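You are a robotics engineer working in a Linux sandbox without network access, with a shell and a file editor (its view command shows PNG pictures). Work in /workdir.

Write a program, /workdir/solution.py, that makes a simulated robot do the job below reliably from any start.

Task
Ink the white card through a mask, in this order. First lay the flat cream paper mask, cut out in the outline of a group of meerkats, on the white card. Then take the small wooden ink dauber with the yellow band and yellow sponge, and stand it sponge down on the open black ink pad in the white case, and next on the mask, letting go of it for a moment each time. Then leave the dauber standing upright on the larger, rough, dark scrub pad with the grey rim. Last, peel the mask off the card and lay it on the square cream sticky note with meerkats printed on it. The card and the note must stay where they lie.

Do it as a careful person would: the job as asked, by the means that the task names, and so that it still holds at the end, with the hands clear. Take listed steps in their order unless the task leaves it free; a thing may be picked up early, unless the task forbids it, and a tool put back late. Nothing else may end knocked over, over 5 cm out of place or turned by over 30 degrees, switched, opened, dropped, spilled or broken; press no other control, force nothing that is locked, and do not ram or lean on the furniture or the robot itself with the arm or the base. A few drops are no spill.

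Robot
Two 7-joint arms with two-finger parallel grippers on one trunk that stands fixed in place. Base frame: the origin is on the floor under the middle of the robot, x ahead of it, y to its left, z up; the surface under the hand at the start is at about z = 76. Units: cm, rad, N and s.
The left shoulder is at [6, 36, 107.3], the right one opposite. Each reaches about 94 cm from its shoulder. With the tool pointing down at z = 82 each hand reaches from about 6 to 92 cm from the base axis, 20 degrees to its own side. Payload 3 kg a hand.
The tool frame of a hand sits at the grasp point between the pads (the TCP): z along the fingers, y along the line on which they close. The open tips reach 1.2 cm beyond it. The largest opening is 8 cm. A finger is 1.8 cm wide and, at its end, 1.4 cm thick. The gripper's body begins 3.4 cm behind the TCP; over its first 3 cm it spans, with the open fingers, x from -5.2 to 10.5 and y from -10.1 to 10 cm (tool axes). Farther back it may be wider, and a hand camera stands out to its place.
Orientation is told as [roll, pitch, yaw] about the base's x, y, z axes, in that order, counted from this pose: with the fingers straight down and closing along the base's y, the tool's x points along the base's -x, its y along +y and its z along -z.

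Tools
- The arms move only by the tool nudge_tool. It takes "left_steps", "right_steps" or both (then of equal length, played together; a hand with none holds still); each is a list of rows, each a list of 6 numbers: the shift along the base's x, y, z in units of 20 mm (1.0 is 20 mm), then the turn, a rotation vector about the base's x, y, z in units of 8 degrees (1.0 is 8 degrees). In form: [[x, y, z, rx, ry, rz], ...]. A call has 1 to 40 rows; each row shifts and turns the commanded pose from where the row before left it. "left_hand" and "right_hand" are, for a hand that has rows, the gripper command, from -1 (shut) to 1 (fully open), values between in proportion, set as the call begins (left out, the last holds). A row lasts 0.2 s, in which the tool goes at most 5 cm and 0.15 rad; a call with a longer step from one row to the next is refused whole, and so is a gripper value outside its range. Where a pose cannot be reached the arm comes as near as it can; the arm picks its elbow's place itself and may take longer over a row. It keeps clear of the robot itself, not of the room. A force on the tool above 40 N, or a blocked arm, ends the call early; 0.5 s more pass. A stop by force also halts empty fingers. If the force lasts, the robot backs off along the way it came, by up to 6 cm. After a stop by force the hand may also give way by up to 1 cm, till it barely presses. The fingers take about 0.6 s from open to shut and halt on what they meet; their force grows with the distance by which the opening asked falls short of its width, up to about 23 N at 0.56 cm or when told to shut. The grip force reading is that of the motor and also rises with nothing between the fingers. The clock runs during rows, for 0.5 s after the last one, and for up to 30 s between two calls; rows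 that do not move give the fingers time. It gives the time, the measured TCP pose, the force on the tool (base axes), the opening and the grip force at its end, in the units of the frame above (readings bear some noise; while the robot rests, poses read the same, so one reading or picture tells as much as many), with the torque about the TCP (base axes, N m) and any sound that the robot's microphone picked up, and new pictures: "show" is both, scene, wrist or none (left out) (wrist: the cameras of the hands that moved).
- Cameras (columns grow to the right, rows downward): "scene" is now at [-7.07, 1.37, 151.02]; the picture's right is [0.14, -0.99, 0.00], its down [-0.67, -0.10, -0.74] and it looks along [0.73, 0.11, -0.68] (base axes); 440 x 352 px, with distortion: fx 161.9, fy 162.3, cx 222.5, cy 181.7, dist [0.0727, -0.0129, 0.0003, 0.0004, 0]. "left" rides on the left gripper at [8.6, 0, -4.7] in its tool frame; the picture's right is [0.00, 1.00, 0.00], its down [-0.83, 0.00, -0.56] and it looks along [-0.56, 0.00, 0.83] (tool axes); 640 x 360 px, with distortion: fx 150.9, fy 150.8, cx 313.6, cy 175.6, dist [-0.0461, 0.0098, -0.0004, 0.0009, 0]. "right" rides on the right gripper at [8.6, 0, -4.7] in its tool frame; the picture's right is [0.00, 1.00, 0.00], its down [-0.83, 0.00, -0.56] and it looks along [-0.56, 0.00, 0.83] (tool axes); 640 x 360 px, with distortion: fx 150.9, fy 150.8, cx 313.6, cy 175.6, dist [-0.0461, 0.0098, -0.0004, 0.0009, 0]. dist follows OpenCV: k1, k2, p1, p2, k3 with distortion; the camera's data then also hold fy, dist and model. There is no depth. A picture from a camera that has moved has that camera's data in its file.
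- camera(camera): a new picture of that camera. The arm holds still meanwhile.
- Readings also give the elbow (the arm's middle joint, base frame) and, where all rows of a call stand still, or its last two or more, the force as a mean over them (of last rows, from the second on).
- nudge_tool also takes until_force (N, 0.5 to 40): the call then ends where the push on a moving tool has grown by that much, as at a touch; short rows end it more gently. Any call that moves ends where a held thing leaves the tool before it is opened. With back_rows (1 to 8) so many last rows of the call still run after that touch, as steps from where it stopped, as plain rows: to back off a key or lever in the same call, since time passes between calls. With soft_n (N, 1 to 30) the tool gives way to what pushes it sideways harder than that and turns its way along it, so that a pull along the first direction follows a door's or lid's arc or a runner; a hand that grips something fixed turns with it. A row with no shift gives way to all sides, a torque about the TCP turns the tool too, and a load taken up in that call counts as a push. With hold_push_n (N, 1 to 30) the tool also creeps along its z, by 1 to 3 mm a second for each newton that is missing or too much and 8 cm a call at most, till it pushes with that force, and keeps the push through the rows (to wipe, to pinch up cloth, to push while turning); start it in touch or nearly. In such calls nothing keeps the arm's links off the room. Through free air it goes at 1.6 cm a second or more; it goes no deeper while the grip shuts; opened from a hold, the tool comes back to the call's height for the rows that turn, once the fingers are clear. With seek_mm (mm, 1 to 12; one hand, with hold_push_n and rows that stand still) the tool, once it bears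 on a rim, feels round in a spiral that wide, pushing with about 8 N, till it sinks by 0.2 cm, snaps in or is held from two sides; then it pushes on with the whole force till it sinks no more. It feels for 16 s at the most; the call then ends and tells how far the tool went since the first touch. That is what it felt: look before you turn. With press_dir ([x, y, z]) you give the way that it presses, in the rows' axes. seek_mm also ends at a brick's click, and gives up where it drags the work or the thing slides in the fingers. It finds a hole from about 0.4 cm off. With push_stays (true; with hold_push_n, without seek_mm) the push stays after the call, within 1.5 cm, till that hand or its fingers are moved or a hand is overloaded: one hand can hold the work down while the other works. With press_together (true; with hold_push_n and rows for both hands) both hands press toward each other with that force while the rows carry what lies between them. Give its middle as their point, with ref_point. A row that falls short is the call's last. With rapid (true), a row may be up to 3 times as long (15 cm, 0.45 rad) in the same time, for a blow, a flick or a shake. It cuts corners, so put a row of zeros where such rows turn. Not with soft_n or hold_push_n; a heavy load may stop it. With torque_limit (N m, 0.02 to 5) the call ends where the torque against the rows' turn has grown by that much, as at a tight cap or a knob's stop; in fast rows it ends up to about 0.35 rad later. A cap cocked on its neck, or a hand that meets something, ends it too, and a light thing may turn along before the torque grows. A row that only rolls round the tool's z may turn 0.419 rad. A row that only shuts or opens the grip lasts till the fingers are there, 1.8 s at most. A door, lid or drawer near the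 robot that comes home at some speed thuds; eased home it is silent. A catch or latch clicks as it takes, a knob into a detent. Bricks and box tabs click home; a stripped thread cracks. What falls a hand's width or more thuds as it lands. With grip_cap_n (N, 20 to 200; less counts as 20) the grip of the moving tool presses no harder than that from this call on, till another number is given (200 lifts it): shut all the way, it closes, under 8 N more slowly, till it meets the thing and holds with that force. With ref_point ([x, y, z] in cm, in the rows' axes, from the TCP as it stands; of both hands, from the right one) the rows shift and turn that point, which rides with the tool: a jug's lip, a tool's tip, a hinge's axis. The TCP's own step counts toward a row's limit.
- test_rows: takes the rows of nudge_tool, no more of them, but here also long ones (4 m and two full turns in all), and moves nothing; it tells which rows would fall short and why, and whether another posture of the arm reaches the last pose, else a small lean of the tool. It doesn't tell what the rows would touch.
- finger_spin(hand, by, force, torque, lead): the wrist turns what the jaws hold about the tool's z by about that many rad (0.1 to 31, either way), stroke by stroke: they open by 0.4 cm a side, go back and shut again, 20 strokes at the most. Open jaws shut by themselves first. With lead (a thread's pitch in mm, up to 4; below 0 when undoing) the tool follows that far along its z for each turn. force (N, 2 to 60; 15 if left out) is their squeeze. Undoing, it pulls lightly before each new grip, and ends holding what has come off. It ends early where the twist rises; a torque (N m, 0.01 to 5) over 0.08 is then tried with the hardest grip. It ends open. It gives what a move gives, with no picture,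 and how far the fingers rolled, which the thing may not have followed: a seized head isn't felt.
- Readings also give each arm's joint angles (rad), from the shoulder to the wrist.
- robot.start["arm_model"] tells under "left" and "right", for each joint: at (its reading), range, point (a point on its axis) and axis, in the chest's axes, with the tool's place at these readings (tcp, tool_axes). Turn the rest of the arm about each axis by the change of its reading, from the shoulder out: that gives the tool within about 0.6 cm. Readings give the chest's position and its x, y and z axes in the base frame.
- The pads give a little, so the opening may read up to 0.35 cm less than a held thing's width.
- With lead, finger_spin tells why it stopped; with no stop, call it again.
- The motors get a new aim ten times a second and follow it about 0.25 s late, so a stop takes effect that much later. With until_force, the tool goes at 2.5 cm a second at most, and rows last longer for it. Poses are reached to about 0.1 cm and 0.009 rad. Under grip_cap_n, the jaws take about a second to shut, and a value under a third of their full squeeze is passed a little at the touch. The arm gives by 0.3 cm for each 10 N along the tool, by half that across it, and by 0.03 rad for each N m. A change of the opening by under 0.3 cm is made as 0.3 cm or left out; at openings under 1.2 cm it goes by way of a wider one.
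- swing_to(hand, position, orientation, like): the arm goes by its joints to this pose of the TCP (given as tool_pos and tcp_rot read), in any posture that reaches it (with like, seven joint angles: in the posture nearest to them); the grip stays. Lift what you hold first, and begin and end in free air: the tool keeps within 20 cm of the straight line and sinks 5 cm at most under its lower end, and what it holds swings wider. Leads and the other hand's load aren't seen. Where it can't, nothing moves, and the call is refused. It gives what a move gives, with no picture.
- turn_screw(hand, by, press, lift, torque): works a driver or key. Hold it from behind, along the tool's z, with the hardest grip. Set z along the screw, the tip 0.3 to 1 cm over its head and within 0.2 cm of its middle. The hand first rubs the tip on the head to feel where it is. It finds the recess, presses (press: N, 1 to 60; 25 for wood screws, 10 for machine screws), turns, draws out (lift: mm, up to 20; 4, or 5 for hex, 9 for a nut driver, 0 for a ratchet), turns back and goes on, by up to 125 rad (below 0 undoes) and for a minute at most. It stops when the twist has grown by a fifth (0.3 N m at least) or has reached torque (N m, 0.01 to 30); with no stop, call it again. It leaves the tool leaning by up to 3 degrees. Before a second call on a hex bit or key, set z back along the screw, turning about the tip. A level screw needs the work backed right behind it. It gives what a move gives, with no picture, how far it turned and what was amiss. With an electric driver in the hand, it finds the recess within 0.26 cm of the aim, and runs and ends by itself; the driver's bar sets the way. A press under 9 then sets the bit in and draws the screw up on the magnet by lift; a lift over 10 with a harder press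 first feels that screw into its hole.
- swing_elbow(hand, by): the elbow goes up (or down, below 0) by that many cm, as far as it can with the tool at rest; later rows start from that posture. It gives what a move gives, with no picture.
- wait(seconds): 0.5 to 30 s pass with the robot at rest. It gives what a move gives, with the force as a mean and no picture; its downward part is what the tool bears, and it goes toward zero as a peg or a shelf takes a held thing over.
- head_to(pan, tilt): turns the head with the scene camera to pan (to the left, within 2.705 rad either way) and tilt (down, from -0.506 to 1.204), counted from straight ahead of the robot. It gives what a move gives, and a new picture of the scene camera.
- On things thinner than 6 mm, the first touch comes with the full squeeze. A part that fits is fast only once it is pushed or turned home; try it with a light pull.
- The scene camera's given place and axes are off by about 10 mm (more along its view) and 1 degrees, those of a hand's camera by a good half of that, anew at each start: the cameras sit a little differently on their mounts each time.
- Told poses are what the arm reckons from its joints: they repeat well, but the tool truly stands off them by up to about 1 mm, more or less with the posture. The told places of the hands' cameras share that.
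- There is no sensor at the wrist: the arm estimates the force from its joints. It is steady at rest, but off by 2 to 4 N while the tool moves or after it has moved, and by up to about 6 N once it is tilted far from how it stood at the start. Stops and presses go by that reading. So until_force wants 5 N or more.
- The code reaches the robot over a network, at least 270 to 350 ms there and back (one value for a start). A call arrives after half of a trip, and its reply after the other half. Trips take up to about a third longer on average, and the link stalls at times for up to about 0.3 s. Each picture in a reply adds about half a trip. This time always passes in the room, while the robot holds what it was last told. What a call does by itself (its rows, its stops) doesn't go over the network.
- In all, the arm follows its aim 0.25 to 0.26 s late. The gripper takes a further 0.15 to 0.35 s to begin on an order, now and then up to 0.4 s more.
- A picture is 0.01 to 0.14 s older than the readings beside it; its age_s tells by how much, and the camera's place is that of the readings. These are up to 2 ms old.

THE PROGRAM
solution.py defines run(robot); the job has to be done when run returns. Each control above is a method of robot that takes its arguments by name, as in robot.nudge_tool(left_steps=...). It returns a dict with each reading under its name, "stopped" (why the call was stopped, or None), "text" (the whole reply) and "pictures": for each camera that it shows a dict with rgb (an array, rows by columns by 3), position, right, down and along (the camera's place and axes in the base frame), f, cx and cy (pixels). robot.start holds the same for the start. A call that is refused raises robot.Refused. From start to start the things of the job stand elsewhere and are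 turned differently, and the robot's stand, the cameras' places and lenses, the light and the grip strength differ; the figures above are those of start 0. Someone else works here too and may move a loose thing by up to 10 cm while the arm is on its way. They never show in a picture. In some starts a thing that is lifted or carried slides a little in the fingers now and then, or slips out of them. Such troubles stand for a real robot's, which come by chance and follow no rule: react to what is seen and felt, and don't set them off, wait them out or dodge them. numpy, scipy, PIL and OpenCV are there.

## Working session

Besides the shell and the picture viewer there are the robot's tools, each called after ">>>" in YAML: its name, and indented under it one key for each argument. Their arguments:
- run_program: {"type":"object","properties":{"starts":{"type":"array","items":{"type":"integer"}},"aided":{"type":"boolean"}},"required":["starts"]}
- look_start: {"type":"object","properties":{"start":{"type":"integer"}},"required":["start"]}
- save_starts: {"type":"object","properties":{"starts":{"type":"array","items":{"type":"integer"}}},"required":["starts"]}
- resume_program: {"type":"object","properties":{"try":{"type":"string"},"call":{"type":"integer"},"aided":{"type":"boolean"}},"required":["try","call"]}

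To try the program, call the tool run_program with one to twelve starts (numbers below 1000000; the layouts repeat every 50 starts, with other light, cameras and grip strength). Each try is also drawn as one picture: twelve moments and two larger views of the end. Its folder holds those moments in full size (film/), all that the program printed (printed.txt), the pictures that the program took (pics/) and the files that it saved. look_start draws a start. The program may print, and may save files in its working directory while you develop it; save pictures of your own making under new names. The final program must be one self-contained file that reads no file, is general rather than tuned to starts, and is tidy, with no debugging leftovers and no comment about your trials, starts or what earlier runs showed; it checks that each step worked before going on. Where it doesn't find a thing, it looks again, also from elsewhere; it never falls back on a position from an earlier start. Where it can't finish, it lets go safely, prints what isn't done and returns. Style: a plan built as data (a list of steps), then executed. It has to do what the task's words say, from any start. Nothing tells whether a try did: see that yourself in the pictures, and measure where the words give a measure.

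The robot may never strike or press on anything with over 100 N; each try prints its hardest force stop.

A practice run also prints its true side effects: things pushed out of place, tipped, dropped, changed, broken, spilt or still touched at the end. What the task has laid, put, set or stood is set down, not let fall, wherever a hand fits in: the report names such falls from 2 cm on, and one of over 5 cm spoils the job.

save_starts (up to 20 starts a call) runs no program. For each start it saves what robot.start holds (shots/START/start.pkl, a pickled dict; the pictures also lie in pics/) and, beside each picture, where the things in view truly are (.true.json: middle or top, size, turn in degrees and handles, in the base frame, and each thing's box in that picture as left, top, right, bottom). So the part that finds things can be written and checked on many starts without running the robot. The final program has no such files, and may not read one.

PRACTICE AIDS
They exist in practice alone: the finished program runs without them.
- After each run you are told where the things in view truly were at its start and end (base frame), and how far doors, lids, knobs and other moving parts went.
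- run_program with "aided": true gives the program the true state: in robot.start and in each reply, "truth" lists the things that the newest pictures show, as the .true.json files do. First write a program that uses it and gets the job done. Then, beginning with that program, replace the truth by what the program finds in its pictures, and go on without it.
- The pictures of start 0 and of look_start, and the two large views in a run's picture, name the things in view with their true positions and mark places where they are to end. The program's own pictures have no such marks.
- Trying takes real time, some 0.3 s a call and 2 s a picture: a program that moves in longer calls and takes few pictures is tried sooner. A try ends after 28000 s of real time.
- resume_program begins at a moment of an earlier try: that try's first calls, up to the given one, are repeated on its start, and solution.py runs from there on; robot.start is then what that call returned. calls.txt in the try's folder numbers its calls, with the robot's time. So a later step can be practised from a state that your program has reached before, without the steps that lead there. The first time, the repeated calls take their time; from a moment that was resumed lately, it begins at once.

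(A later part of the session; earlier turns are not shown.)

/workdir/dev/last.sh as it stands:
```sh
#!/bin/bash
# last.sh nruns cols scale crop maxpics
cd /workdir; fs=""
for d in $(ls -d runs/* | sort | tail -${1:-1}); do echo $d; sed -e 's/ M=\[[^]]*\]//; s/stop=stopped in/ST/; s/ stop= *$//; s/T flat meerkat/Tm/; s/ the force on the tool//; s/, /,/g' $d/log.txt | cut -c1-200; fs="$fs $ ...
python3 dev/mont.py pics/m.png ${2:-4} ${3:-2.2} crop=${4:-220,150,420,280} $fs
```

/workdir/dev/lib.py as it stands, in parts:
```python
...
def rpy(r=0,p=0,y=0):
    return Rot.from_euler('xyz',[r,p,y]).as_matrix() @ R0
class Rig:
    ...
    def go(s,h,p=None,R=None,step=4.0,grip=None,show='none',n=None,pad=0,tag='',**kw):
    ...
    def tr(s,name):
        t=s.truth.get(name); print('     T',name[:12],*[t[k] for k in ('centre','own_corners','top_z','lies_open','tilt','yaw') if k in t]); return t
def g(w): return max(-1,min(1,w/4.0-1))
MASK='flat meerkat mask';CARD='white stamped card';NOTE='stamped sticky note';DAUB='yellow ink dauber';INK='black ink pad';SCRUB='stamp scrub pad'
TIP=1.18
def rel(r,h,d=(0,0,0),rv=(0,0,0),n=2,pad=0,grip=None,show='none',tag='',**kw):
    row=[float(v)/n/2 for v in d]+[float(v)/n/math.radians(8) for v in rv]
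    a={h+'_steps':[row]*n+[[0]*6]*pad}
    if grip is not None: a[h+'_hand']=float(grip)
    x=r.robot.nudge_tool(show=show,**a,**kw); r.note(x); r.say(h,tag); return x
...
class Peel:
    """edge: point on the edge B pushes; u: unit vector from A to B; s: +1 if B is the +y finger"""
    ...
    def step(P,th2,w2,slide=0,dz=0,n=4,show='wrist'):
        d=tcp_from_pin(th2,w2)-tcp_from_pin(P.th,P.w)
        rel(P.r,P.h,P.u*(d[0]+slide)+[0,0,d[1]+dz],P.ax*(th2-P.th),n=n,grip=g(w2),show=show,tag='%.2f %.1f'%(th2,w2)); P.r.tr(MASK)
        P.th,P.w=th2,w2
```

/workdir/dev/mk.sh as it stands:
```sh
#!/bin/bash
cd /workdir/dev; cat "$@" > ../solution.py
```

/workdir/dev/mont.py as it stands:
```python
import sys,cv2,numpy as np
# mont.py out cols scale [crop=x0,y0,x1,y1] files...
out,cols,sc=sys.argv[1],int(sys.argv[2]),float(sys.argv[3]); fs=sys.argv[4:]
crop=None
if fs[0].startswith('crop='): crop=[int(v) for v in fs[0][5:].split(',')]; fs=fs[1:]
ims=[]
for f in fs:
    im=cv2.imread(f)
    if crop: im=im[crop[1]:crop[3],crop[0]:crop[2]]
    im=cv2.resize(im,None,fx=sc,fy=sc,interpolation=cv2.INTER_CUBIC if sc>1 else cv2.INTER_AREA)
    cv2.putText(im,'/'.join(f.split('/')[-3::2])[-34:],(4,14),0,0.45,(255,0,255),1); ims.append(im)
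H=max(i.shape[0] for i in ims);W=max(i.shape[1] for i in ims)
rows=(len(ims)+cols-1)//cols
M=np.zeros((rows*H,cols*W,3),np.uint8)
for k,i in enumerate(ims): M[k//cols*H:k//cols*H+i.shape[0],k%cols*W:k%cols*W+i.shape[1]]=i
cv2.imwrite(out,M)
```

View /workdir/pics/m.png

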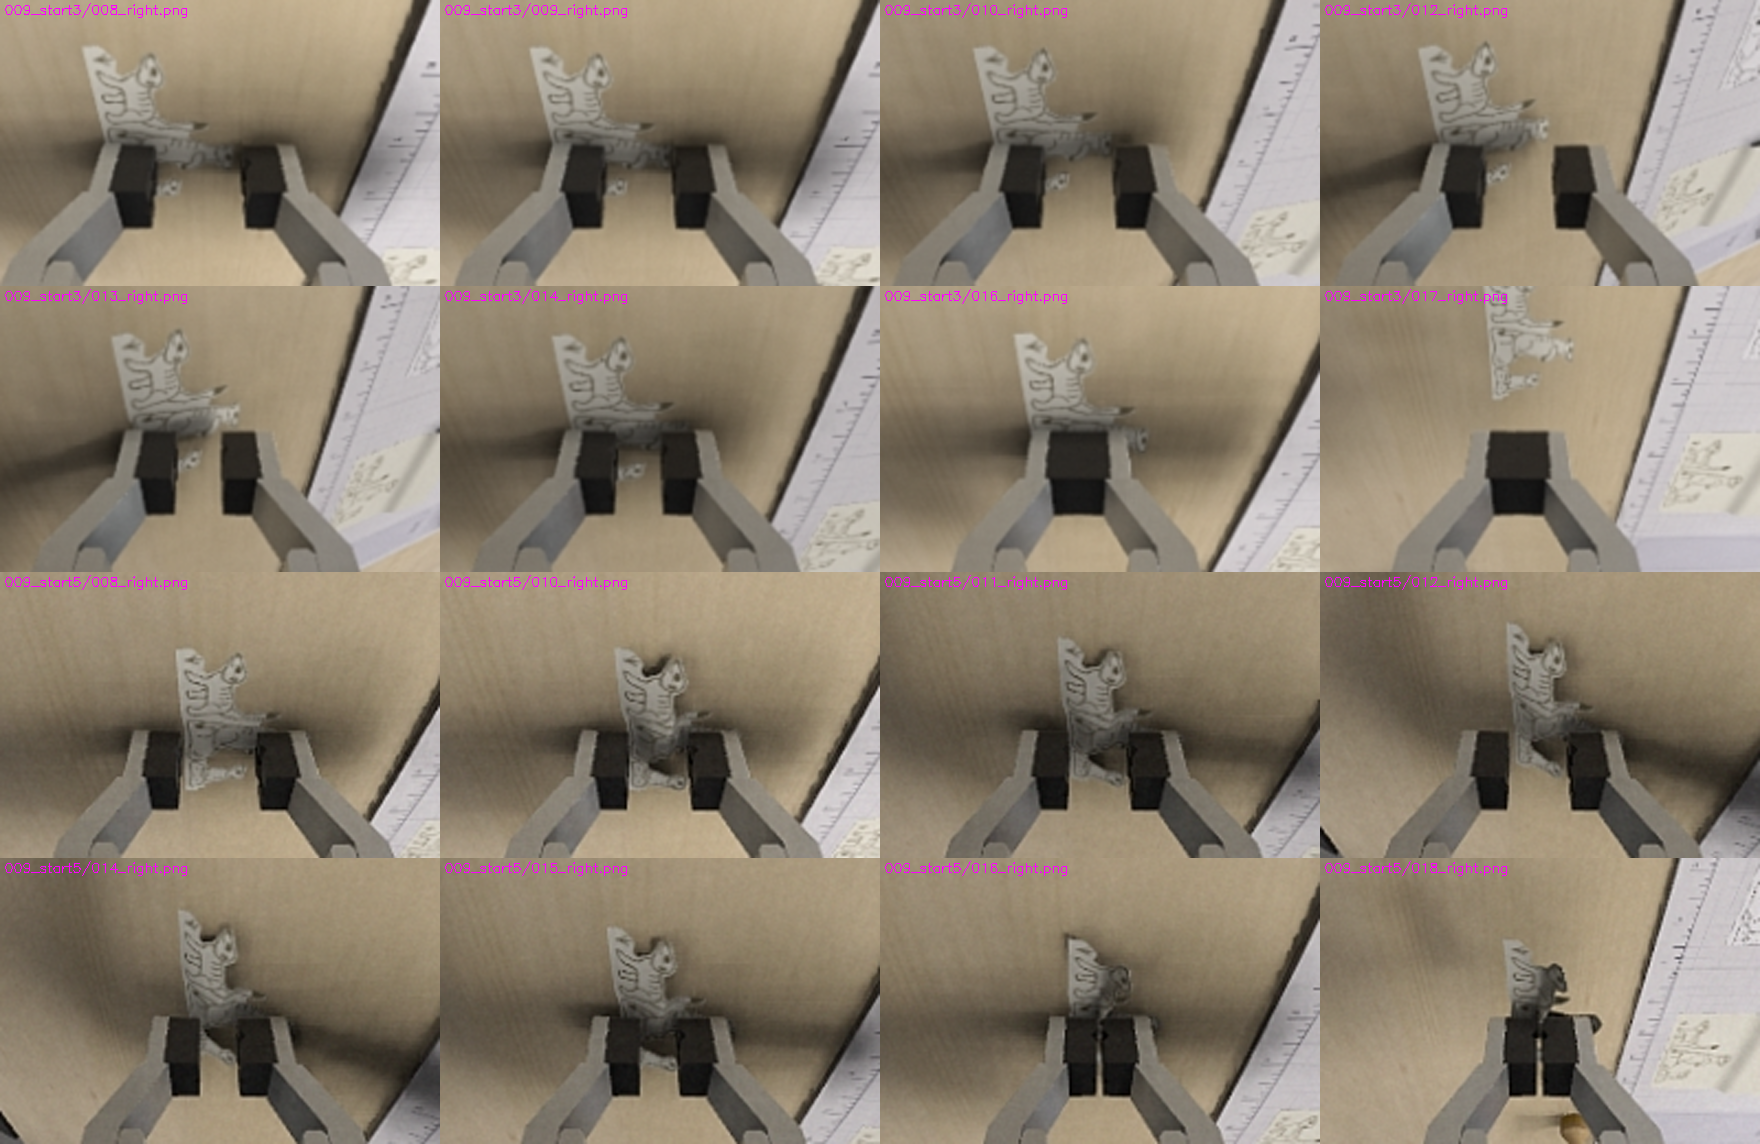

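```bash
cd /workdir/dev; cat > e7.py <<'E'
def run(robot):
    r=Rig(robot); h='right'
    r.go('left',[50,35,105])
    m=np.array(r.tr(MASK)['centre'])
    # face drag, tilted finger, light and firm
    for th,push in ((0.0,0.05),(0.3,0.1),(0.3,0.4)):
        m=np.array(r.tr(MASK)['centre'])
        r.go(h,[m[0]-0.3+TIP*th,m[1],78.3],rpy(0,-th,0),grip=-1,pad=2)
        rel(r,h,[0,0,-1.5],n=12,until_force=5,tag='touch')
        rel(r,h,[0,0,-push],pad=2,tag='push')
        rel(r,h,[-0.8,0,0],n=4,tag='drag',show='wrist'); r.tr(MASK)
        rel(r,h,[0,0,2],n=2)
    m=np.array(r.tr(MASK)['centre'])
    r.go(h,[m[0]+2.2,m[1]-0.1,78],rpy(),grip=g(3.0),pad=2)
    rel(r,h,[0,0,-1.5],n=12,until_force=5,tag='touch')
    rel(r,h,[0,0,-0.05],pad=2,tag='push')
    for k in range(5):
        rel(r,h,[-4,0,0],n=8,tag='slide',show='wrist'); r.tr(MASK)
    rel(r,h,[0,0,6],n=2,show='both')
E
./mk.sh lib.py e7.py
```

```text
(no output)
```

>>> run_program:
  starts: [3]
  aided: true

```text
start 3: the program ran to its end; ended at 53 s after 25 calls; force stops 1, the hardest at 40 N; side effects: none; picture: runs/010_start3/film.png
truly, at the start (base frame, cm): flat meerkat mask middle [41.4, 0.0, 76.0], its own corners [[40.0, 3.4, 76.0], [40.0, -3.4, 76.0], [43.9, -1.2, 76.0], [44.1, -0.1, 76.0]], 100% lying open; white stamped card middle [55.9, 5.6, 76.3], its own corners [[50.8, 11.9, 76.3], [50.8, -0.8, 76.3], [61.0, -0.8, 76.3], [61.0, 11.9, 76.3]], 100% lying open; yellow ink dauber middle [34.3, -23.3, 78.5], turned 70.0 degrees; black ink pad middle [69.3, -16.2, 77.7], turned -84.0 degrees; stamp scrub pad middle [30.8, 41.6, 76.7], turned -180.0 degrees; stamped sticky note middle [53.8, -9.3, 76.5], its own corners [[50.0, -5.5, 76.3], [50.0, -13.1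, 76.3], [57.6, -13.0, 76.8], [57.5, -5.4, 76.8]], 100% lying open; ink pad lid middle [69.3, -16.2, 76.7], turned -84.0 degrees; grid paper pad middle [61.7, -2.1, 76.1], turned -90.0 degrees; meerkat stamp middle [69.1, 9.4, 78.3], turned -87.0 degrees; large acrylic block middle [69.8, 8.9, 77.1], turned -86.0 degrees; cream card middle [51.5, -46.0, 76.0], its own corners [[47.5, -41.0, 76.0], [48.1, -51.4, 76.0], [55.5, -51.0, 76.0], [54.9, -40.6, 76.0]], 100% lying open; lid of the red ink pad middle [64.7, -45.0, 77.7], turned to -0.0 degrees (shut 0.0, open 170.0); red ink pad middle [65.0, -45.0, 76.7], turned -90.0 degrees; blue cap middle [71.0, 43.0, 77.6], turned -90.0 degrees; blue ink cube middle [71.0, 43.0, 76.8], turned -90.0 degrees; small acrylic block middle [87.0, 20.0, 76.8], turned -95.0 degrees
truly, at the end (base frame, cm): flat meerkat mask middle [22.8, -0.1, 76.1], its own corners [[20.8, 2.9, 76.0], [22.3, -3.7, 76.2], [25.6, -0.7, 76.0], [25.6, 0.5, 76.0]], 100% lying open; white stamped card middle [55.9, 5.6, 76.3], its own corners [[50.8, 11.9, 76.3], [50.8, -0.8, 76.3], [61.0, -0.8, 76.3], [61.0, 11.9, 76.3]], 100% lying open; yellow ink dauber middle [34.3, -23.3, 78.5], turned 70.0 degrees; black ink pad middle [69.3, -16.2, 77.7], turned -84.0 degrees; stamp scrub pad middle [30.8, 41.6, 76.7], turned -180.0 degrees; stamped sticky note middle [53.8, -9.3, 76.5], its own corners [[50.0, -5.5, 76.3], [50.0, -13.1, 76.3], [57.6, -13.0, 76.8], [57.5, -5.4, 76.8]], 100% lying open; blue cap middle [71.0, 43.0, 77.6], turned -90.0 degrees; blue ink cube middle [71.0, 43.0, 76.8], turned -90.0 degrees; red cap middle [69.0, 50.0, 77.6], turned -90.0 degrees; red ink cube middle [69.0, 50.0, 76.8], turned -90.0 degrees; grid paper pad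 middle [61.7, -2.1, 76.1], turned -90.0 degrees; disc magnet middle [51.3, 63.6, 77.4], turned -90.0 degrees; disc magnet middle [54.0, 63.6, 77.4], turned -90.0 degrees; meerkat stamp middle [69.1, 9.4, 78.3], turned -87.0 degrees; large acrylic block middle [69.8, 8.9, 77.1], turned -86.0 degrees; balloon stamp middle [71.1, 70.0, 87.3], turned -90.0 degrees
truly, parts that move: lid of the red ink pad turns from 0 (shut) to 170 (open) degrees: -0 at the start, -0 to -0 on the way, -0 at the end
```

```bash
cd /workdir; dev/last.sh 1 4 1.2 120,40,520,300
```

```text
runs/010_start3
           t=1.7 left p=[50.04,35.0,105.04] r=[-0.002,0.0,0.0] F=[-0.9,-1.2,0.8] w=7.99 g=0.0
     Tm [41.4,0.0,76.0] [[40.0,3.4,76.0],[40.0,-3.4,76.0],[43.9,-1.2,76.0],[44.1,-0.1,76.0]] 76.0 1.0
     Tm [41.4,0.0,76.0] [[40.0,3.4,76.0],[40.0,-3.4,76.0],[43.9,-1.2,76.0],[44.1,-0.1,76.0]] 76.0 1.0
           t=4.7 right p=[41.09,-0.02,78.3] r=[-0.004,0.001,-0.003] F=[0.2,-0.1,2.9] w=0.0 g=17.2
touch      t=7.7 right p=[41.12,-0.07,77.27] r=[-0.004,0.001,-0.003] F=[1.4,1.6,2.4] w=0.0 g=17.4 ST row 11 (right hand): changed by as mu 
push       t=9.3 right p=[41.12,-0.06,77.27] r=[-0.004,0.001,-0.003] F=[1.3,1.6,2.4] w=0.0 g=17.4
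drag       t=11.0 right p=[40.42,0.01,77.27] r=[-0.002,0.0,-0.003] F=[3.8,0.0,4.3] w=0.0 g=17.2
     Tm [41.4,0.0,76.0] [[40.0,3.4,76.0],[40.0,-3.4,76.0],[43.9,-1.2,76.0],[44.1,-0.1,76.0]] 76.0 1.0
           t=12.6 right p=[40.33,-0.03,79.24] r=[-0.002,0.001,-0.003] F=[0.5,0.9,1.2] w=0.0 g=17.1
     Tm [41.4,0.0,76.0] [[40.0,3.4,76.0],[40.0,-3.4,76.0],[43.9,-1.2,76.0],[44.1,-0.1,76.0]] 76.0 1.0
           t=14.5 right p=[41.44,0.01,78.27] r=[0.002,-0.304,0.002] F=[1.1,0.9,2.2] w=0.0 g=17.3
touch      t=17.1 right p=[41.42,-0.07,77.5] r=[0.002,-0.304,0.002] F=[0.5,1.5,2.1] w=0.0 g=17.2 ST row 9 (right hand): changed by as muc 
push       t=19.4 right p=[41.43,0.06,77.41] r=[0.003,-0.302,0.002] F=[-7.1,-4.6,21.3] w=0.0 g=17.1
drag       t=21.0 right p=[40.94,-0.01,77.46] r=[0.005,-0.307,-0.002] F=[6.2,-0.2,8.8] w=0.0 g=17.2
     Tm [41.4,0.0,76.0] [[40.0,3.4,76.0],[40.0,-3.4,76.0],[43.9,-1.2,76.0],[44.1,-0.1,76.0]] 76.0 1.0
           t=22.3 right p=[40.64,-0.01,79.3] r=[0.002,-0.304,0.002] F=[-0.2,0.3,1.3] w=0.0 g=17.1
     Tm [41.4,0.0,76.0] [[40.0,3.4,76.0],[40.0,-3.4,76.0],[43.9,-1.2,76.0],[44.1,-0.1,76.0]] 76.0 1.0
           t=24.6 right p=[41.5,0.06,78.42] r=[0.002,-0.295,0.002] F=[0.4,0.1,2.3] w=0.0 g=17.1
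touch      t=27.5 right p=[41.41,0.03,77.48] r=[0.002,-0.295,0.002] F=[0.5,-0.3,3.3] w=0.0 g=17.2 ST row 10 (right hand): changed by as mu 
push       t=29.6 right p=[41.27,0.05,77.59] r=[0.002,-0.293,0.002] F=[-0.2,2.3,4.6] w=0.0 g=16.7 ST row 4 (right hand): passed its limit  
drag       t=31.2 right p=[40.72,0.06,77.48] r=[0.002,-0.297,0.0] F=[4.5,-0.1,6.9] w=0.0 g=17.6
     Tm [41.4,0.0,76.0] [[40.0,3.4,76.0],[40.0,-3.4,76.0],[43.9,-1.2,76.0],[44.1,-0.1,76.0]] 76.0 1.0
           t=32.5 right p=[40.52,0.06,79.37] r=[0.002,-0.295,0.002] F=[-0.6,1.1,1.3] w=0.0 g=17.7
     Tm [41.4,0.0,76.0] [[40.0,3.4,76.0],[40.0,-3.4,76.0],[43.9,-1.2,76.0],[44.1,-0.1,76.0]] 76.0 1.0
           t=34.4 right p=[43.67,-0.05,78.04] r=[0.0,0.002,-0.004] F=[1.0,0.2,0.9] w=3.0 g=0.0
touch      t=37.1 right p=[43.64,-0.05,77.19] r=[0.0,0.002,-0.004] F=[-0.3,0.9,1.8] w=3.0 g=0.2 ST row 10 (right hand): changed by as mu 
push       t=38.8 right p=[43.64,-0.05,77.19] r=[0.0,0.002,-0.004] F=[-0.3,0.8,1.8] w=3.0 g=0.0
slide      t=41.1 right p=[39.7,-0.09,77.18] r=[0.0,0.0,-0.004] F=[5.6,0.7,3.2] w=3.0 g=0.0
     Tm [38.9,-0.1,76.1] [[36.7,2.8,76.0],[38.5,-3.6,76.2],[41.7,-0.6,76.0],[41.7,0.6,76.0]] 77.0 1.0
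slide      t=43.7 right p=[35.55,-0.11,77.18] r=[-0.002,0.002,-0.002] F=[0.6,-0.1,3.8] w=3.0 g=0.0
     Tm [34.8,-0.1,76.1] [[32.7,2.9,76.0],[34.3,-3.6,76.2],[37.6,-0.6,76.0],[37.6,0.5,76.0]] 77.0 1.0
slide      t=46.2 right p=[31.67,-0.04,77.17] r=[-0.002,0.0,-0.004] F=[5.0,0.7,4.1] w=3.0 g=0.1
     Tm [30.9,0.0,76.1] [[28.8,2.9,76.0],[30.4,-3.6,76.2],[33.7,-0.5,76.0],[33.7,0.6,76.0]] 77.0 1.0
slide      t=48.8 right p=[27.68,-0.05,77.19] r=[-0.002,0.0,-0.002] F=[4.3,-0.1,4.4] w=3.0 g=0.0
     Tm [26.9,0.0,76.1] [[24.8,2.9,76.0],[26.4,-3.6,76.2],[29.7,-0.6,76.0],[29.7,0.5,76.0]] 77.0 1.0
slide      t=51.4 right p=[23.65,-0.06,77.2] r=[-0.002,0.0,-0.004] F=[6.0,-0.5,5.7] w=3.0 g=0.2
     Tm [22.9,0.0,76.1] [[20.8,2.9,76.0],[22.4,-3.6,76.2],[25.7,-0.6,76.0],[25.7,0.5,76.0]] 77.0 1.0
           t=52.7 right p=[23.61,-0.14,83.09] r=[0.0,0.002,-0.004] F=[0.5,2.5,-0.1] w=3.0 g=0.1
```

View /workdir/pics/m.png

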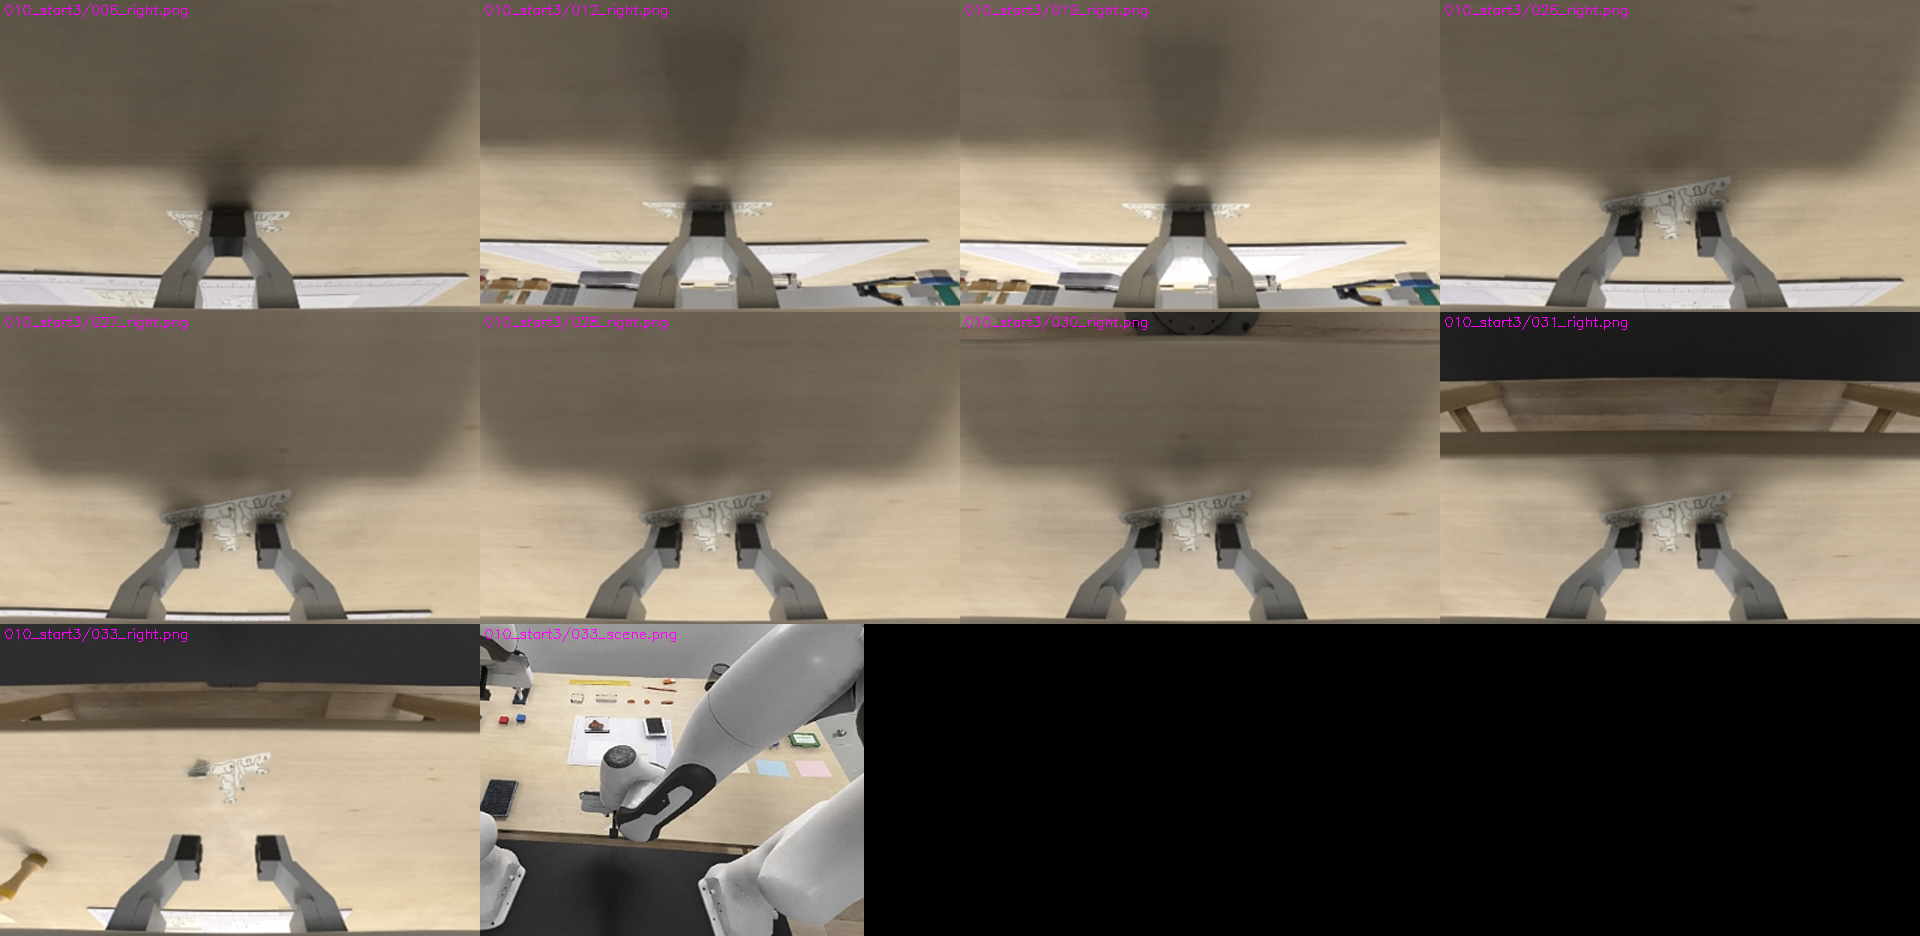

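```bash
cd /workdir/dev; cat > e8.py <<'E'
def run(robot):
    r=Rig(robot); h='right'
    r.go('left',[50,35,105])
    for w in (6.6,6.3,5.8,5.0):
        m=np.array(r.tr(MASK)['centre'])
        r.go(h,[m[0]-0.9,m[1],78],rpy(),grip=g(7.6),pad=2)
        rel(r,h,[0,0,-1.5],n=12,until_force=5,tag='touch')
        rel(r,h,n=2,grip=g(w),tag='w%.1f'%w,show='wrist'); r.tr(MASK)
        rel(r,h,[0,0,1.5],n=3,tag='lift',show='wrist'); r.tr(MASK)
        rel(r,h,[0,0,-1.45],n=5,tag='down')
        rel(r,h,n=2,grip=g(7.8),tag='open')
        rel(r,h,[0,0,1.5],n=3,tag='up',show='wrist'); r.tr(MASK)
E
./mk.sh lib.py e8.py
```

```text
(no output)
```

>>> run_program:
  starts: [3]
  aided: true

```text
start 3: the program ran to its end; ended at 54 s after 29 calls; force stops 0; side effects: none; picture: runs/011_start3/film.png
truly, at the start (base frame, cm): flat meerkat mask middle [41.4, 0.0, 76.0], its own corners [[40.0, 3.4, 76.0], [40.0, -3.4, 76.0], [43.9, -1.2, 76.0], [44.1, -0.1, 76.0]], 100% lying open; white stamped card middle [55.9, 5.6, 76.3], its own corners [[50.8, 11.9, 76.3], [50.8, -0.8, 76.3], [61.0, -0.8, 76.3], [61.0, 11.9, 76.3]], 100% lying open; yellow ink dauber middle [34.3, -23.3, 78.5], turned 70.0 degrees; black ink pad middle [69.3, -16.2, 77.7], turned -84.0 degrees; stamp scrub pad middle [30.8, 41.6, 76.7], turned -180.0 degrees; stamped sticky note middle [53.8, -9.3, 76.5], its own corners [[50.0, -5.5, 76.3], [50.0, -13.1, 76.3], [57.6, -13.0, 76.8], [57.5, -5.4, 76.8]], 100% lying open; ink pad lid middle [69.3, -16.2, 76.7], turned -84.0 degrees; grid paper pad middle [61.7, -2.1, 76.1], turned -90.0 degrees; meerkat stamp middle [69.1, 9.4, 78.3], turned -87.0 degrees; large acrylic block middle [69.8, 8.9, 77.1], turned -86.0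 degrees; cream card middle [51.5, -46.0, 76.0], its own corners [[47.5, -41.0, 76.0], [48.1, -51.4, 76.0], [55.5, -51.0, 76.0], [54.9, -40.6, 76.0]], 100% lying open; lid of the red ink pad middle [64.7, -45.0, 77.7], turned to -0.0 degrees (shut 0.0, open 170.0); red ink pad middle [65.0, -45.0, 76.7], turned -90.0 degrees; blue cap middle [71.0, 43.0, 77.6], turned -90.0 degrees; blue ink cube middle [71.0, 43.0, 76.8], turned -90.0 degrees; small acrylic block middle [87.0, 20.0, 76.8], turned -95.0 degrees
truly, at the end (base frame, cm): flat meerkat mask middle [41.7, -0.8, 76.4], its own corners [[40.5, 2.6, 76.4], [39.9, -3.6, 76.1], [44.1, -2.2, 76.2], [44.4, -1.1, 76.0]], 100% lying open; white stamped card middle [55.9, 5.6, 76.3], its own corners [[50.8, 11.9, 76.3], [50.8, -0.8, 76.3], [61.0, -0.8, 76.3], [61.0, 11.9, 76.3]], 100% lying open; yellow ink dauber middle [34.3, -23.3, 78.5], turned 70.0 degrees; black ink pad middle [69.3, -16.2, 77.7], turned -84.0 degrees; stamp scrub pad middle [30.8, 41.6, 76.7], turned -180.0 degrees; stamped sticky note middle [53.8, -9.3, 76.5], its own corners [[50.0, -5.5, 76.3], [50.0, -13.1, 76.3], [57.6, -13.0, 76.8], [57.5, -5.4, 76.8]], 100% lying open; grid paper pad middle [61.7, -2.1, 76.1], turned -90.0 degrees; meerkat stamp middle [69.1, 9.4, 78.3], turned -87.0 degrees; large acrylic block middle [69.8, 8.9, 77.1], turned -86.0 degrees; ink pad lid middle [69.3, -16.2, 76.7], turned -84.0 degrees; blue cap middle [71.0, 43.0, 77.6], turned -90.0 degrees; blue ink cube middle [71.0, 43.0, 76.8], turned -90.0 degrees; red cap middle [69.0, 50.0, 77.6], turned -90.0 degrees; red ink cube middle [69.0, 50.0, 76.8], turned -90.0 degrees; disc magnet middle [51.3, 63.6, 77.4], turned -90.0 degrees; disc magnet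 middle [54.0, 63.6, 77.4], turned -90.0 degrees
truly, parts that move: lid of the red ink pad turns from 0 (shut) to 170 (open) degrees: -0 at the start, -0 to -0 on the way, -0 at the end
```

```bash
cd /workdir; dev/last.sh 1 3 2.4 215,150,415,260 | grep -E "Tm|w[56]"
```

```text
     Tm [41.4,0.0,76.0] [[40.0,3.4,76.0],[40.0,-3.4,76.0],[43.9,-1.2,76.0],[44.1,-0.1,76.0]] 76.0 1.0
w6.6       t=9.1 right p=[40.51,-0.01,77.18] r=[0.0,0.002,0.0] F=[2.1,2.4,3.3] w=6.62 g=0.1
     Tm [41.5,-0.1,76.1] [[40.0,3.2,76.0],[40.0,-3.2,76.1],[44.0,-1.2,76.0],[44.2,-0.1,76.0]] 76.7 1.0
     Tm [41.5,-0.1,76.0] [[40.0,3.3,76.0],[40.1,-3.5,76.0],[44.0,-1.2,76.0],[44.2,-0.1,76.0]] 76.0 1.0
     Tm [41.5,-0.1,76.0] [[40.0,3.3,76.0],[40.1,-3.5,76.0],[44.0,-1.2,76.0],[44.2,-0.1,76.0]] 76.0 1.0
     Tm [41.5,-0.1,76.0] [[40.0,3.3,76.0],[40.1,-3.5,76.0],[44.0,-1.2,76.0],[44.2,-0.1,76.0]] 76.0 1.0
w6.3       t=22.3 right p=[40.63,-0.13,77.18] r=[-0.002,0.002,0.0] F=[-1.2,0.0,1.7] w=6.07 g=0.1
     Tm [41.7,-0.2,76.6] [[40.0,2.8,76.3],[40.1,-3.0,76.2],[44.2,-1.4,76.2],[44.4,-0.2,76.0]] 77.4 1.0
     Tm [41.7,-0.2,77.5] [[40.1,2.9,77.9],[40.1,-3.1,77.7],[44.0,-1.3,76.3],[44.0,-0.2,76.0]] 78.6 0.97
     Tm [41.5,-0.1,76.0] [[40.2,3.3,76.0],[40.0,-3.4,76.0],[44.0,-1.4,76.0],[44.3,-0.3,76.0]] 76.3 1.0
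     Tm [41.5,-0.1,76.0] [[40.2,3.3,76.0],[40.0,-3.4,76.0],[44.0,-1.4,76.0],[44.3,-0.3,76.0]] 76.3 1.0
w5.8       t=34.6 right p=[40.57,-0.07,77.19] r=[0.005,-0.003,0.0] F=[-0.1,1.1,3.0] w=5.77 g=0.0
     Tm [41.8,-0.3,76.6] [[40.2,2.8,76.0],[40.0,-2.8,76.2],[44.3,-1.5,76.2],[44.5,-0.4,76.0]] 77.5 1.0
     Tm [41.9,-0.3,77.4] [[40.2,2.8,77.5],[40.1,-2.8,77.7],[44.2,-1.5,76.3],[44.3,-0.4,76.0]] 78.7 0.95
     Tm [41.7,-0.3,76.4] [[40.3,3.1,76.3],[40.1,-3.3,76.3],[44.1,-1.5,76.2],[44.4,-0.4,76.0]] 77.0 1.0
     Tm [41.7,-0.3,76.4] [[40.3,3.1,76.3],[40.1,-3.3,76.3],[44.1,-1.5,76.2],[44.4,-0.4,76.0]] 77.0 1.0
w5.0       t=46.6 right p=[40.81,-0.28,77.22] r=[-0.003,-0.004,0.0] F=[1.5,0.2,2.0] w=5.0 g=0.0
     Tm [42.0,-0.7,77.0] [[40.3,2.1,76.4],[40.2,-2.7,76.5],[44.4,-2.0,76.3],[44.6,-0.9,76.0]] 78.0 0.95
     Tm [42.1,-0.7,77.9] [[40.3,2.1,78.0],[40.1,-2.7,78.2],[44.1,-2.1,76.4],[44.1,-1.0,76.0]] 79.3 0.74
     Tm [41.7,-0.8,76.4] [[40.5,2.6,76.4],[39.9,-3.6,76.1],[44.1,-2.2,76.2],[44.4,-1.1,76.0]] 77.1 1.0
```

View /workdir/pics/m.png

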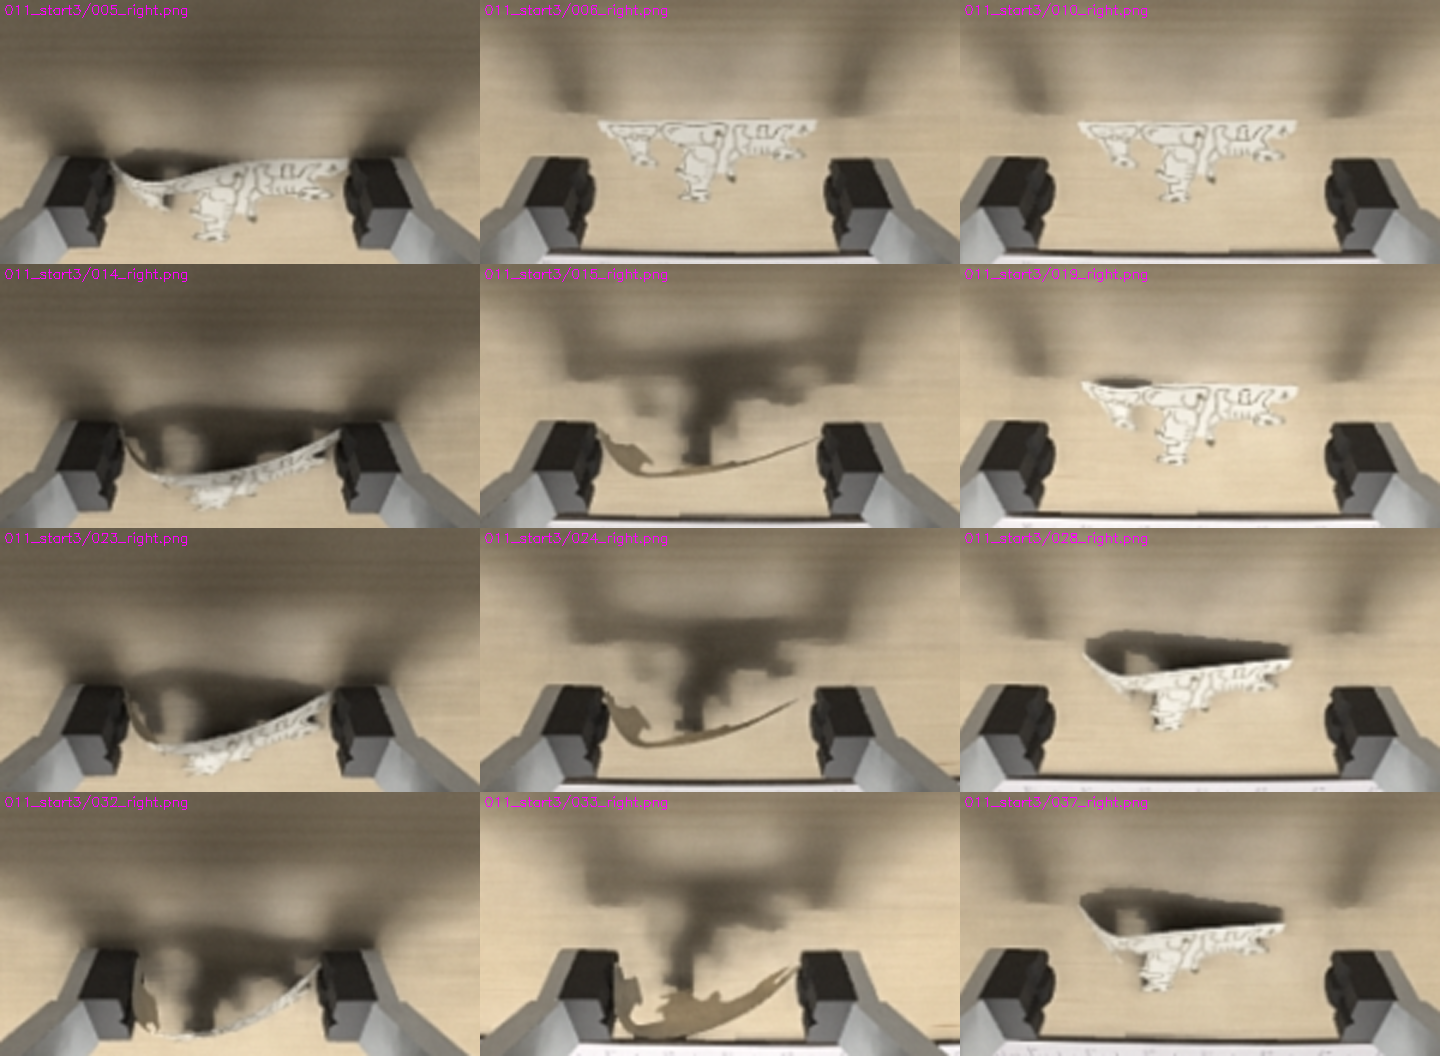

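```bash
cd /workdir; cat > dev/geo.py <<'E'
import json,cv2,numpy as np
def load(f):
    c=json.load(open(f[:-4]+'.json')); c['rgb']=cv2.imread(f)[:,:,::-1].copy(); return c
def proj(c,P):
    P=np.asarray(P,float)-np.array(c['position'])
    z=P@np.array(c['along']); x=P@np.array(c['right'])/z; y=P@np.array(c['down'])/z
    k1,k2,p1,p2,k3=c['dist']; r2=x*x+y*y; k=1+r2*(k1+r2*(k2+r2*k3))
    return np.stack([c['f']*(x*k+2*p1*x*y+p2*(r2+2*x*x))+c['cx'],c['fy']*(y*k+p1*(r2+2*y*y)+2*p2*x*y)+c['cy']],-1)
def top(c,x0,x1,y0,y1,z,res):
    X,Y=np.meshgrid(np.arange(x1,x0,-res),np.arange(y1,y0,-res),indexing='ij')
    uv=proj(c,np.stack([X,Y,np.full_like(X,z)],-1)).astype(np.float32)
    return cv2.remap(c['rgb'],uv[...,0],uv[...,1],cv2.INTER_CUBIC)
E
python3 -c "
import sys; sys.path.insert(0,'dev')
from geo import *
c=load('runs/004_start3/pics/009_right.png')
a=top(c,39,45,-4.5,4.5,76,0.01)
for x in range(39,46): cv2.line(a,(0,(45-x)*100),(900,(45-x)*100),(0,0,255),1); cv2.putText(a,str(x-40),(0,(45-x)*100),0,.5,(0,0,255))
for y in range(-4,5): cv2.line(a,(450-y*100,0),(450-y*100,600),(0,0,255),1); cv2.putText(a,str(y),(450-y*100,12),0,.5,(0,0,255))
b=cv2.imread('runs/010_start3/pics/033_right.png')[130:210,260:360,::-1]
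b=cv2.resize(b,(750,600),interpolation=cv2.INTER_CUBIC)
cv2.imwrite('pics/m.png',np.hstack([a,b])[:,:,::-1])
"
```

```text
(no output)
```

View /workdir/pics/m.png

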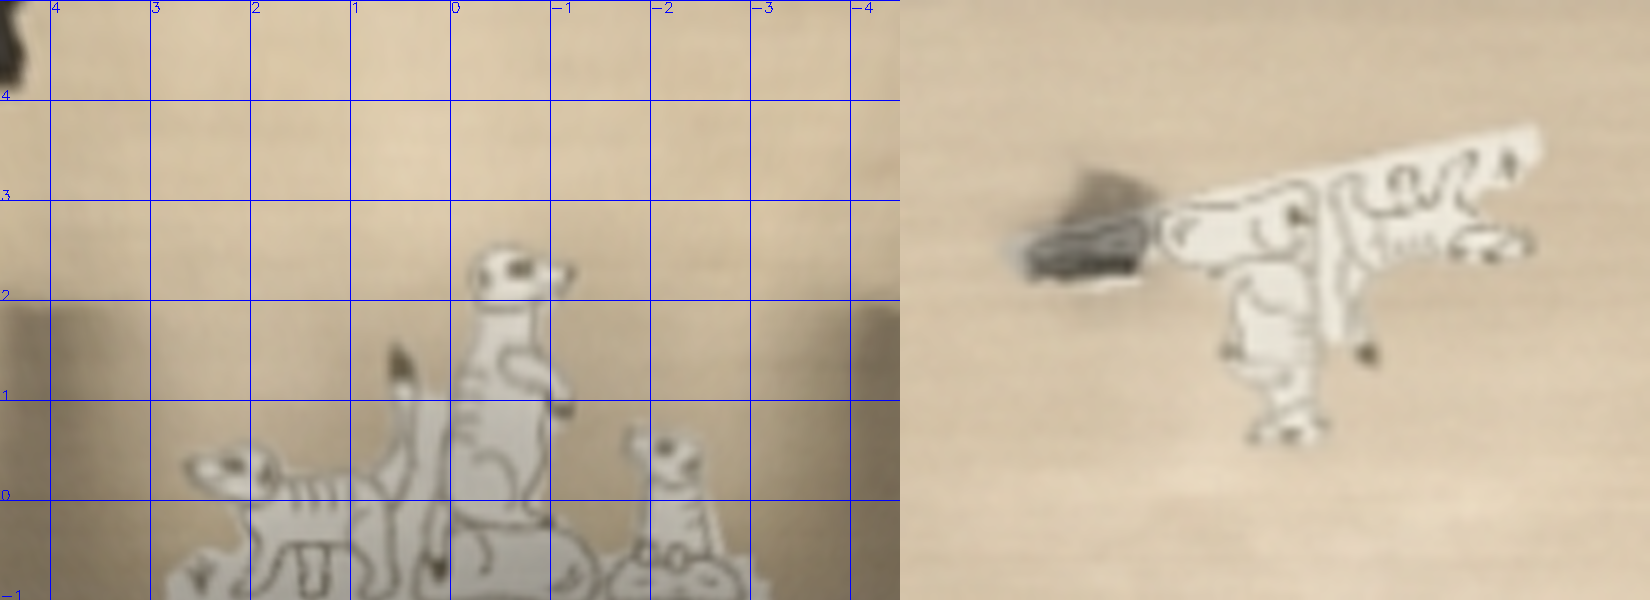

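```bash
cd /workdir/dev; cat > e9.py <<'E'
def run(robot):
    r=Rig(robot); h='right'
    r.go('left',[50,35,105])
    m=np.array(r.tr(MASK)['centre'])
    P=Peel(r,h,m[:2]+[-0.95,-3.4],(0,-1),-1,4.3,gap=0.25,push=0.1)
    P.step(P.th,3.75)
    for th in (0.05,0.1,0.15,0.2,0.25,0.3,0.38): P.step(th,3.75,n=2)
    P.step(0.38,3.3);P.step(0.38,2.8);P.step(0.38,2.3);P.step(0.2,2.3)
E
./mk.sh lib.py e9.py
```

```text
(no output)
```

>>> run_program:
  starts: [3]
  aided: true

```text
start 3: the program ran to its end; ended at 31 s after 17 calls; force stops 0; side effects: mask is still touched; picture: runs/012_start3/film.png
truly, at the start (base frame, cm): flat meerkat mask middle [41.4, 0.0, 76.0], its own corners [[40.0, 3.4, 76.0], [40.0, -3.4, 76.0], [43.9, -1.2, 76.0], [44.1, -0.1, 76.0]], 100% lying open; white stamped card middle [55.9, 5.6, 76.3], its own corners [[50.8, 11.9, 76.3], [50.8, -0.8, 76.3], [61.0, -0.8, 76.3], [61.0, 11.9, 76.3]], 100% lying open; yellow ink dauber middle [34.3, -23.3, 78.5], turned 70.0 degrees; black ink pad middle [69.3, -16.2, 77.7], turned -84.0 degrees; stamp scrub pad middle [30.8, 41.6, 76.7], turned -180.0 degrees; stamped sticky note middle [53.8, -9.3, 76.5], its own corners [[50.0, -5.5, 76.3], [50.0, -13.1, 76.3], [57.6, -13.0, 76.8], [57.5, -5.4, 76.8]], 100% lying open; ink pad lid middle [69.3, -16.2, 76.7], turned -84.0 degrees; grid paper pad middle [61.7, -2.1, 76.1], turned -90.0 degrees; meerkat stamp middle [69.1, 9.4, 78.3], turned -87.0 degrees; large acrylic block middle [69.8, 8.9, 77.1], turned -86.0 degrees; cream card middle [51.5, -46.0, 76.0], its own corners [[47.5, -41.0, 76.0], [48.1, -51.4, 76.0], [55.5, -51.0, 76.0], [54.9, -40.6, 76.0]], 100% lying open; lid of the red ink pad middle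 [64.7, -45.0, 77.7], turned to -0.0 degrees (shut 0.0, open 170.0); red ink pad middle [65.0, -45.0, 76.7], turned -90.0 degrees; blue cap middle [71.0, 43.0, 77.6], turned -90.0 degrees; blue ink cube middle [71.0, 43.0, 76.8], turned -90.0 degrees; small acrylic block middle [87.0, 20.0, 76.8], turned -95.0 degrees
truly, at the end (base frame, cm): flat meerkat mask middle [41.4, 0.0, 76.0], its own corners [[40.0, 3.4, 76.0], [40.0, -2.8, 76.0], [43.9, -1.2, 76.0], [44.1, -0.1, 76.0]], 100% lying open; white stamped card middle [55.9, 5.6, 76.3], its own corners [[50.8, 11.9, 76.3], [50.8, -0.8, 76.3], [61.0, -0.8, 76.3], [61.0, 11.9, 76.3]], 100% lying open; yellow ink dauber middle [34.3, -23.3, 78.5], turned 70.0 degrees; black ink pad middle [69.3, -16.2, 77.7], turned -84.0 degrees; stamp scrub pad middle [30.8, 41.6, 76.7], turned -180.0 degrees; stamped sticky note middle [53.8, -9.3, 76.5], its own corners [[50.0, -5.5, 76.3], [50.0, -13.1, 76.3], [57.6, -13.0, 76.8], [57.5, -5.4, 76.8]], 100% lying open; grid paper pad middle [61.7, -2.1, 76.1], turned -90.0 degrees; meerkat stamp middle [69.1, 9.4, 78.3], turned -87.0 degrees; large acrylic block middle [69.8, 8.9, 77.1], turned -86.0 degrees; ink pad lid middle [69.3, -16.2, 76.7], turned -84.0 degrees; blue cap middle [71.0, 43.0, 77.6], turned -90.0 degrees; blue ink cube middle [71.0, 43.0, 76.8], turned -90.0 degrees; red cap middle [69.0, 50.0, 77.6], turned -90.0 degrees; red ink cube middle [69.0, 50.0, 76.8], turned -90.0 degrees; disc magnet middle [51.3, 63.6, 77.4], turned -90.0 degrees; disc magnet middle [54.0, 63.6, 77.4], turned -90.0 degrees
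truly, parts that move: lid of the red ink pad turns from 0 (shut) to 170 (open) degrees: -0 at the start, -0 to -0 on the way, -0 at the end
```

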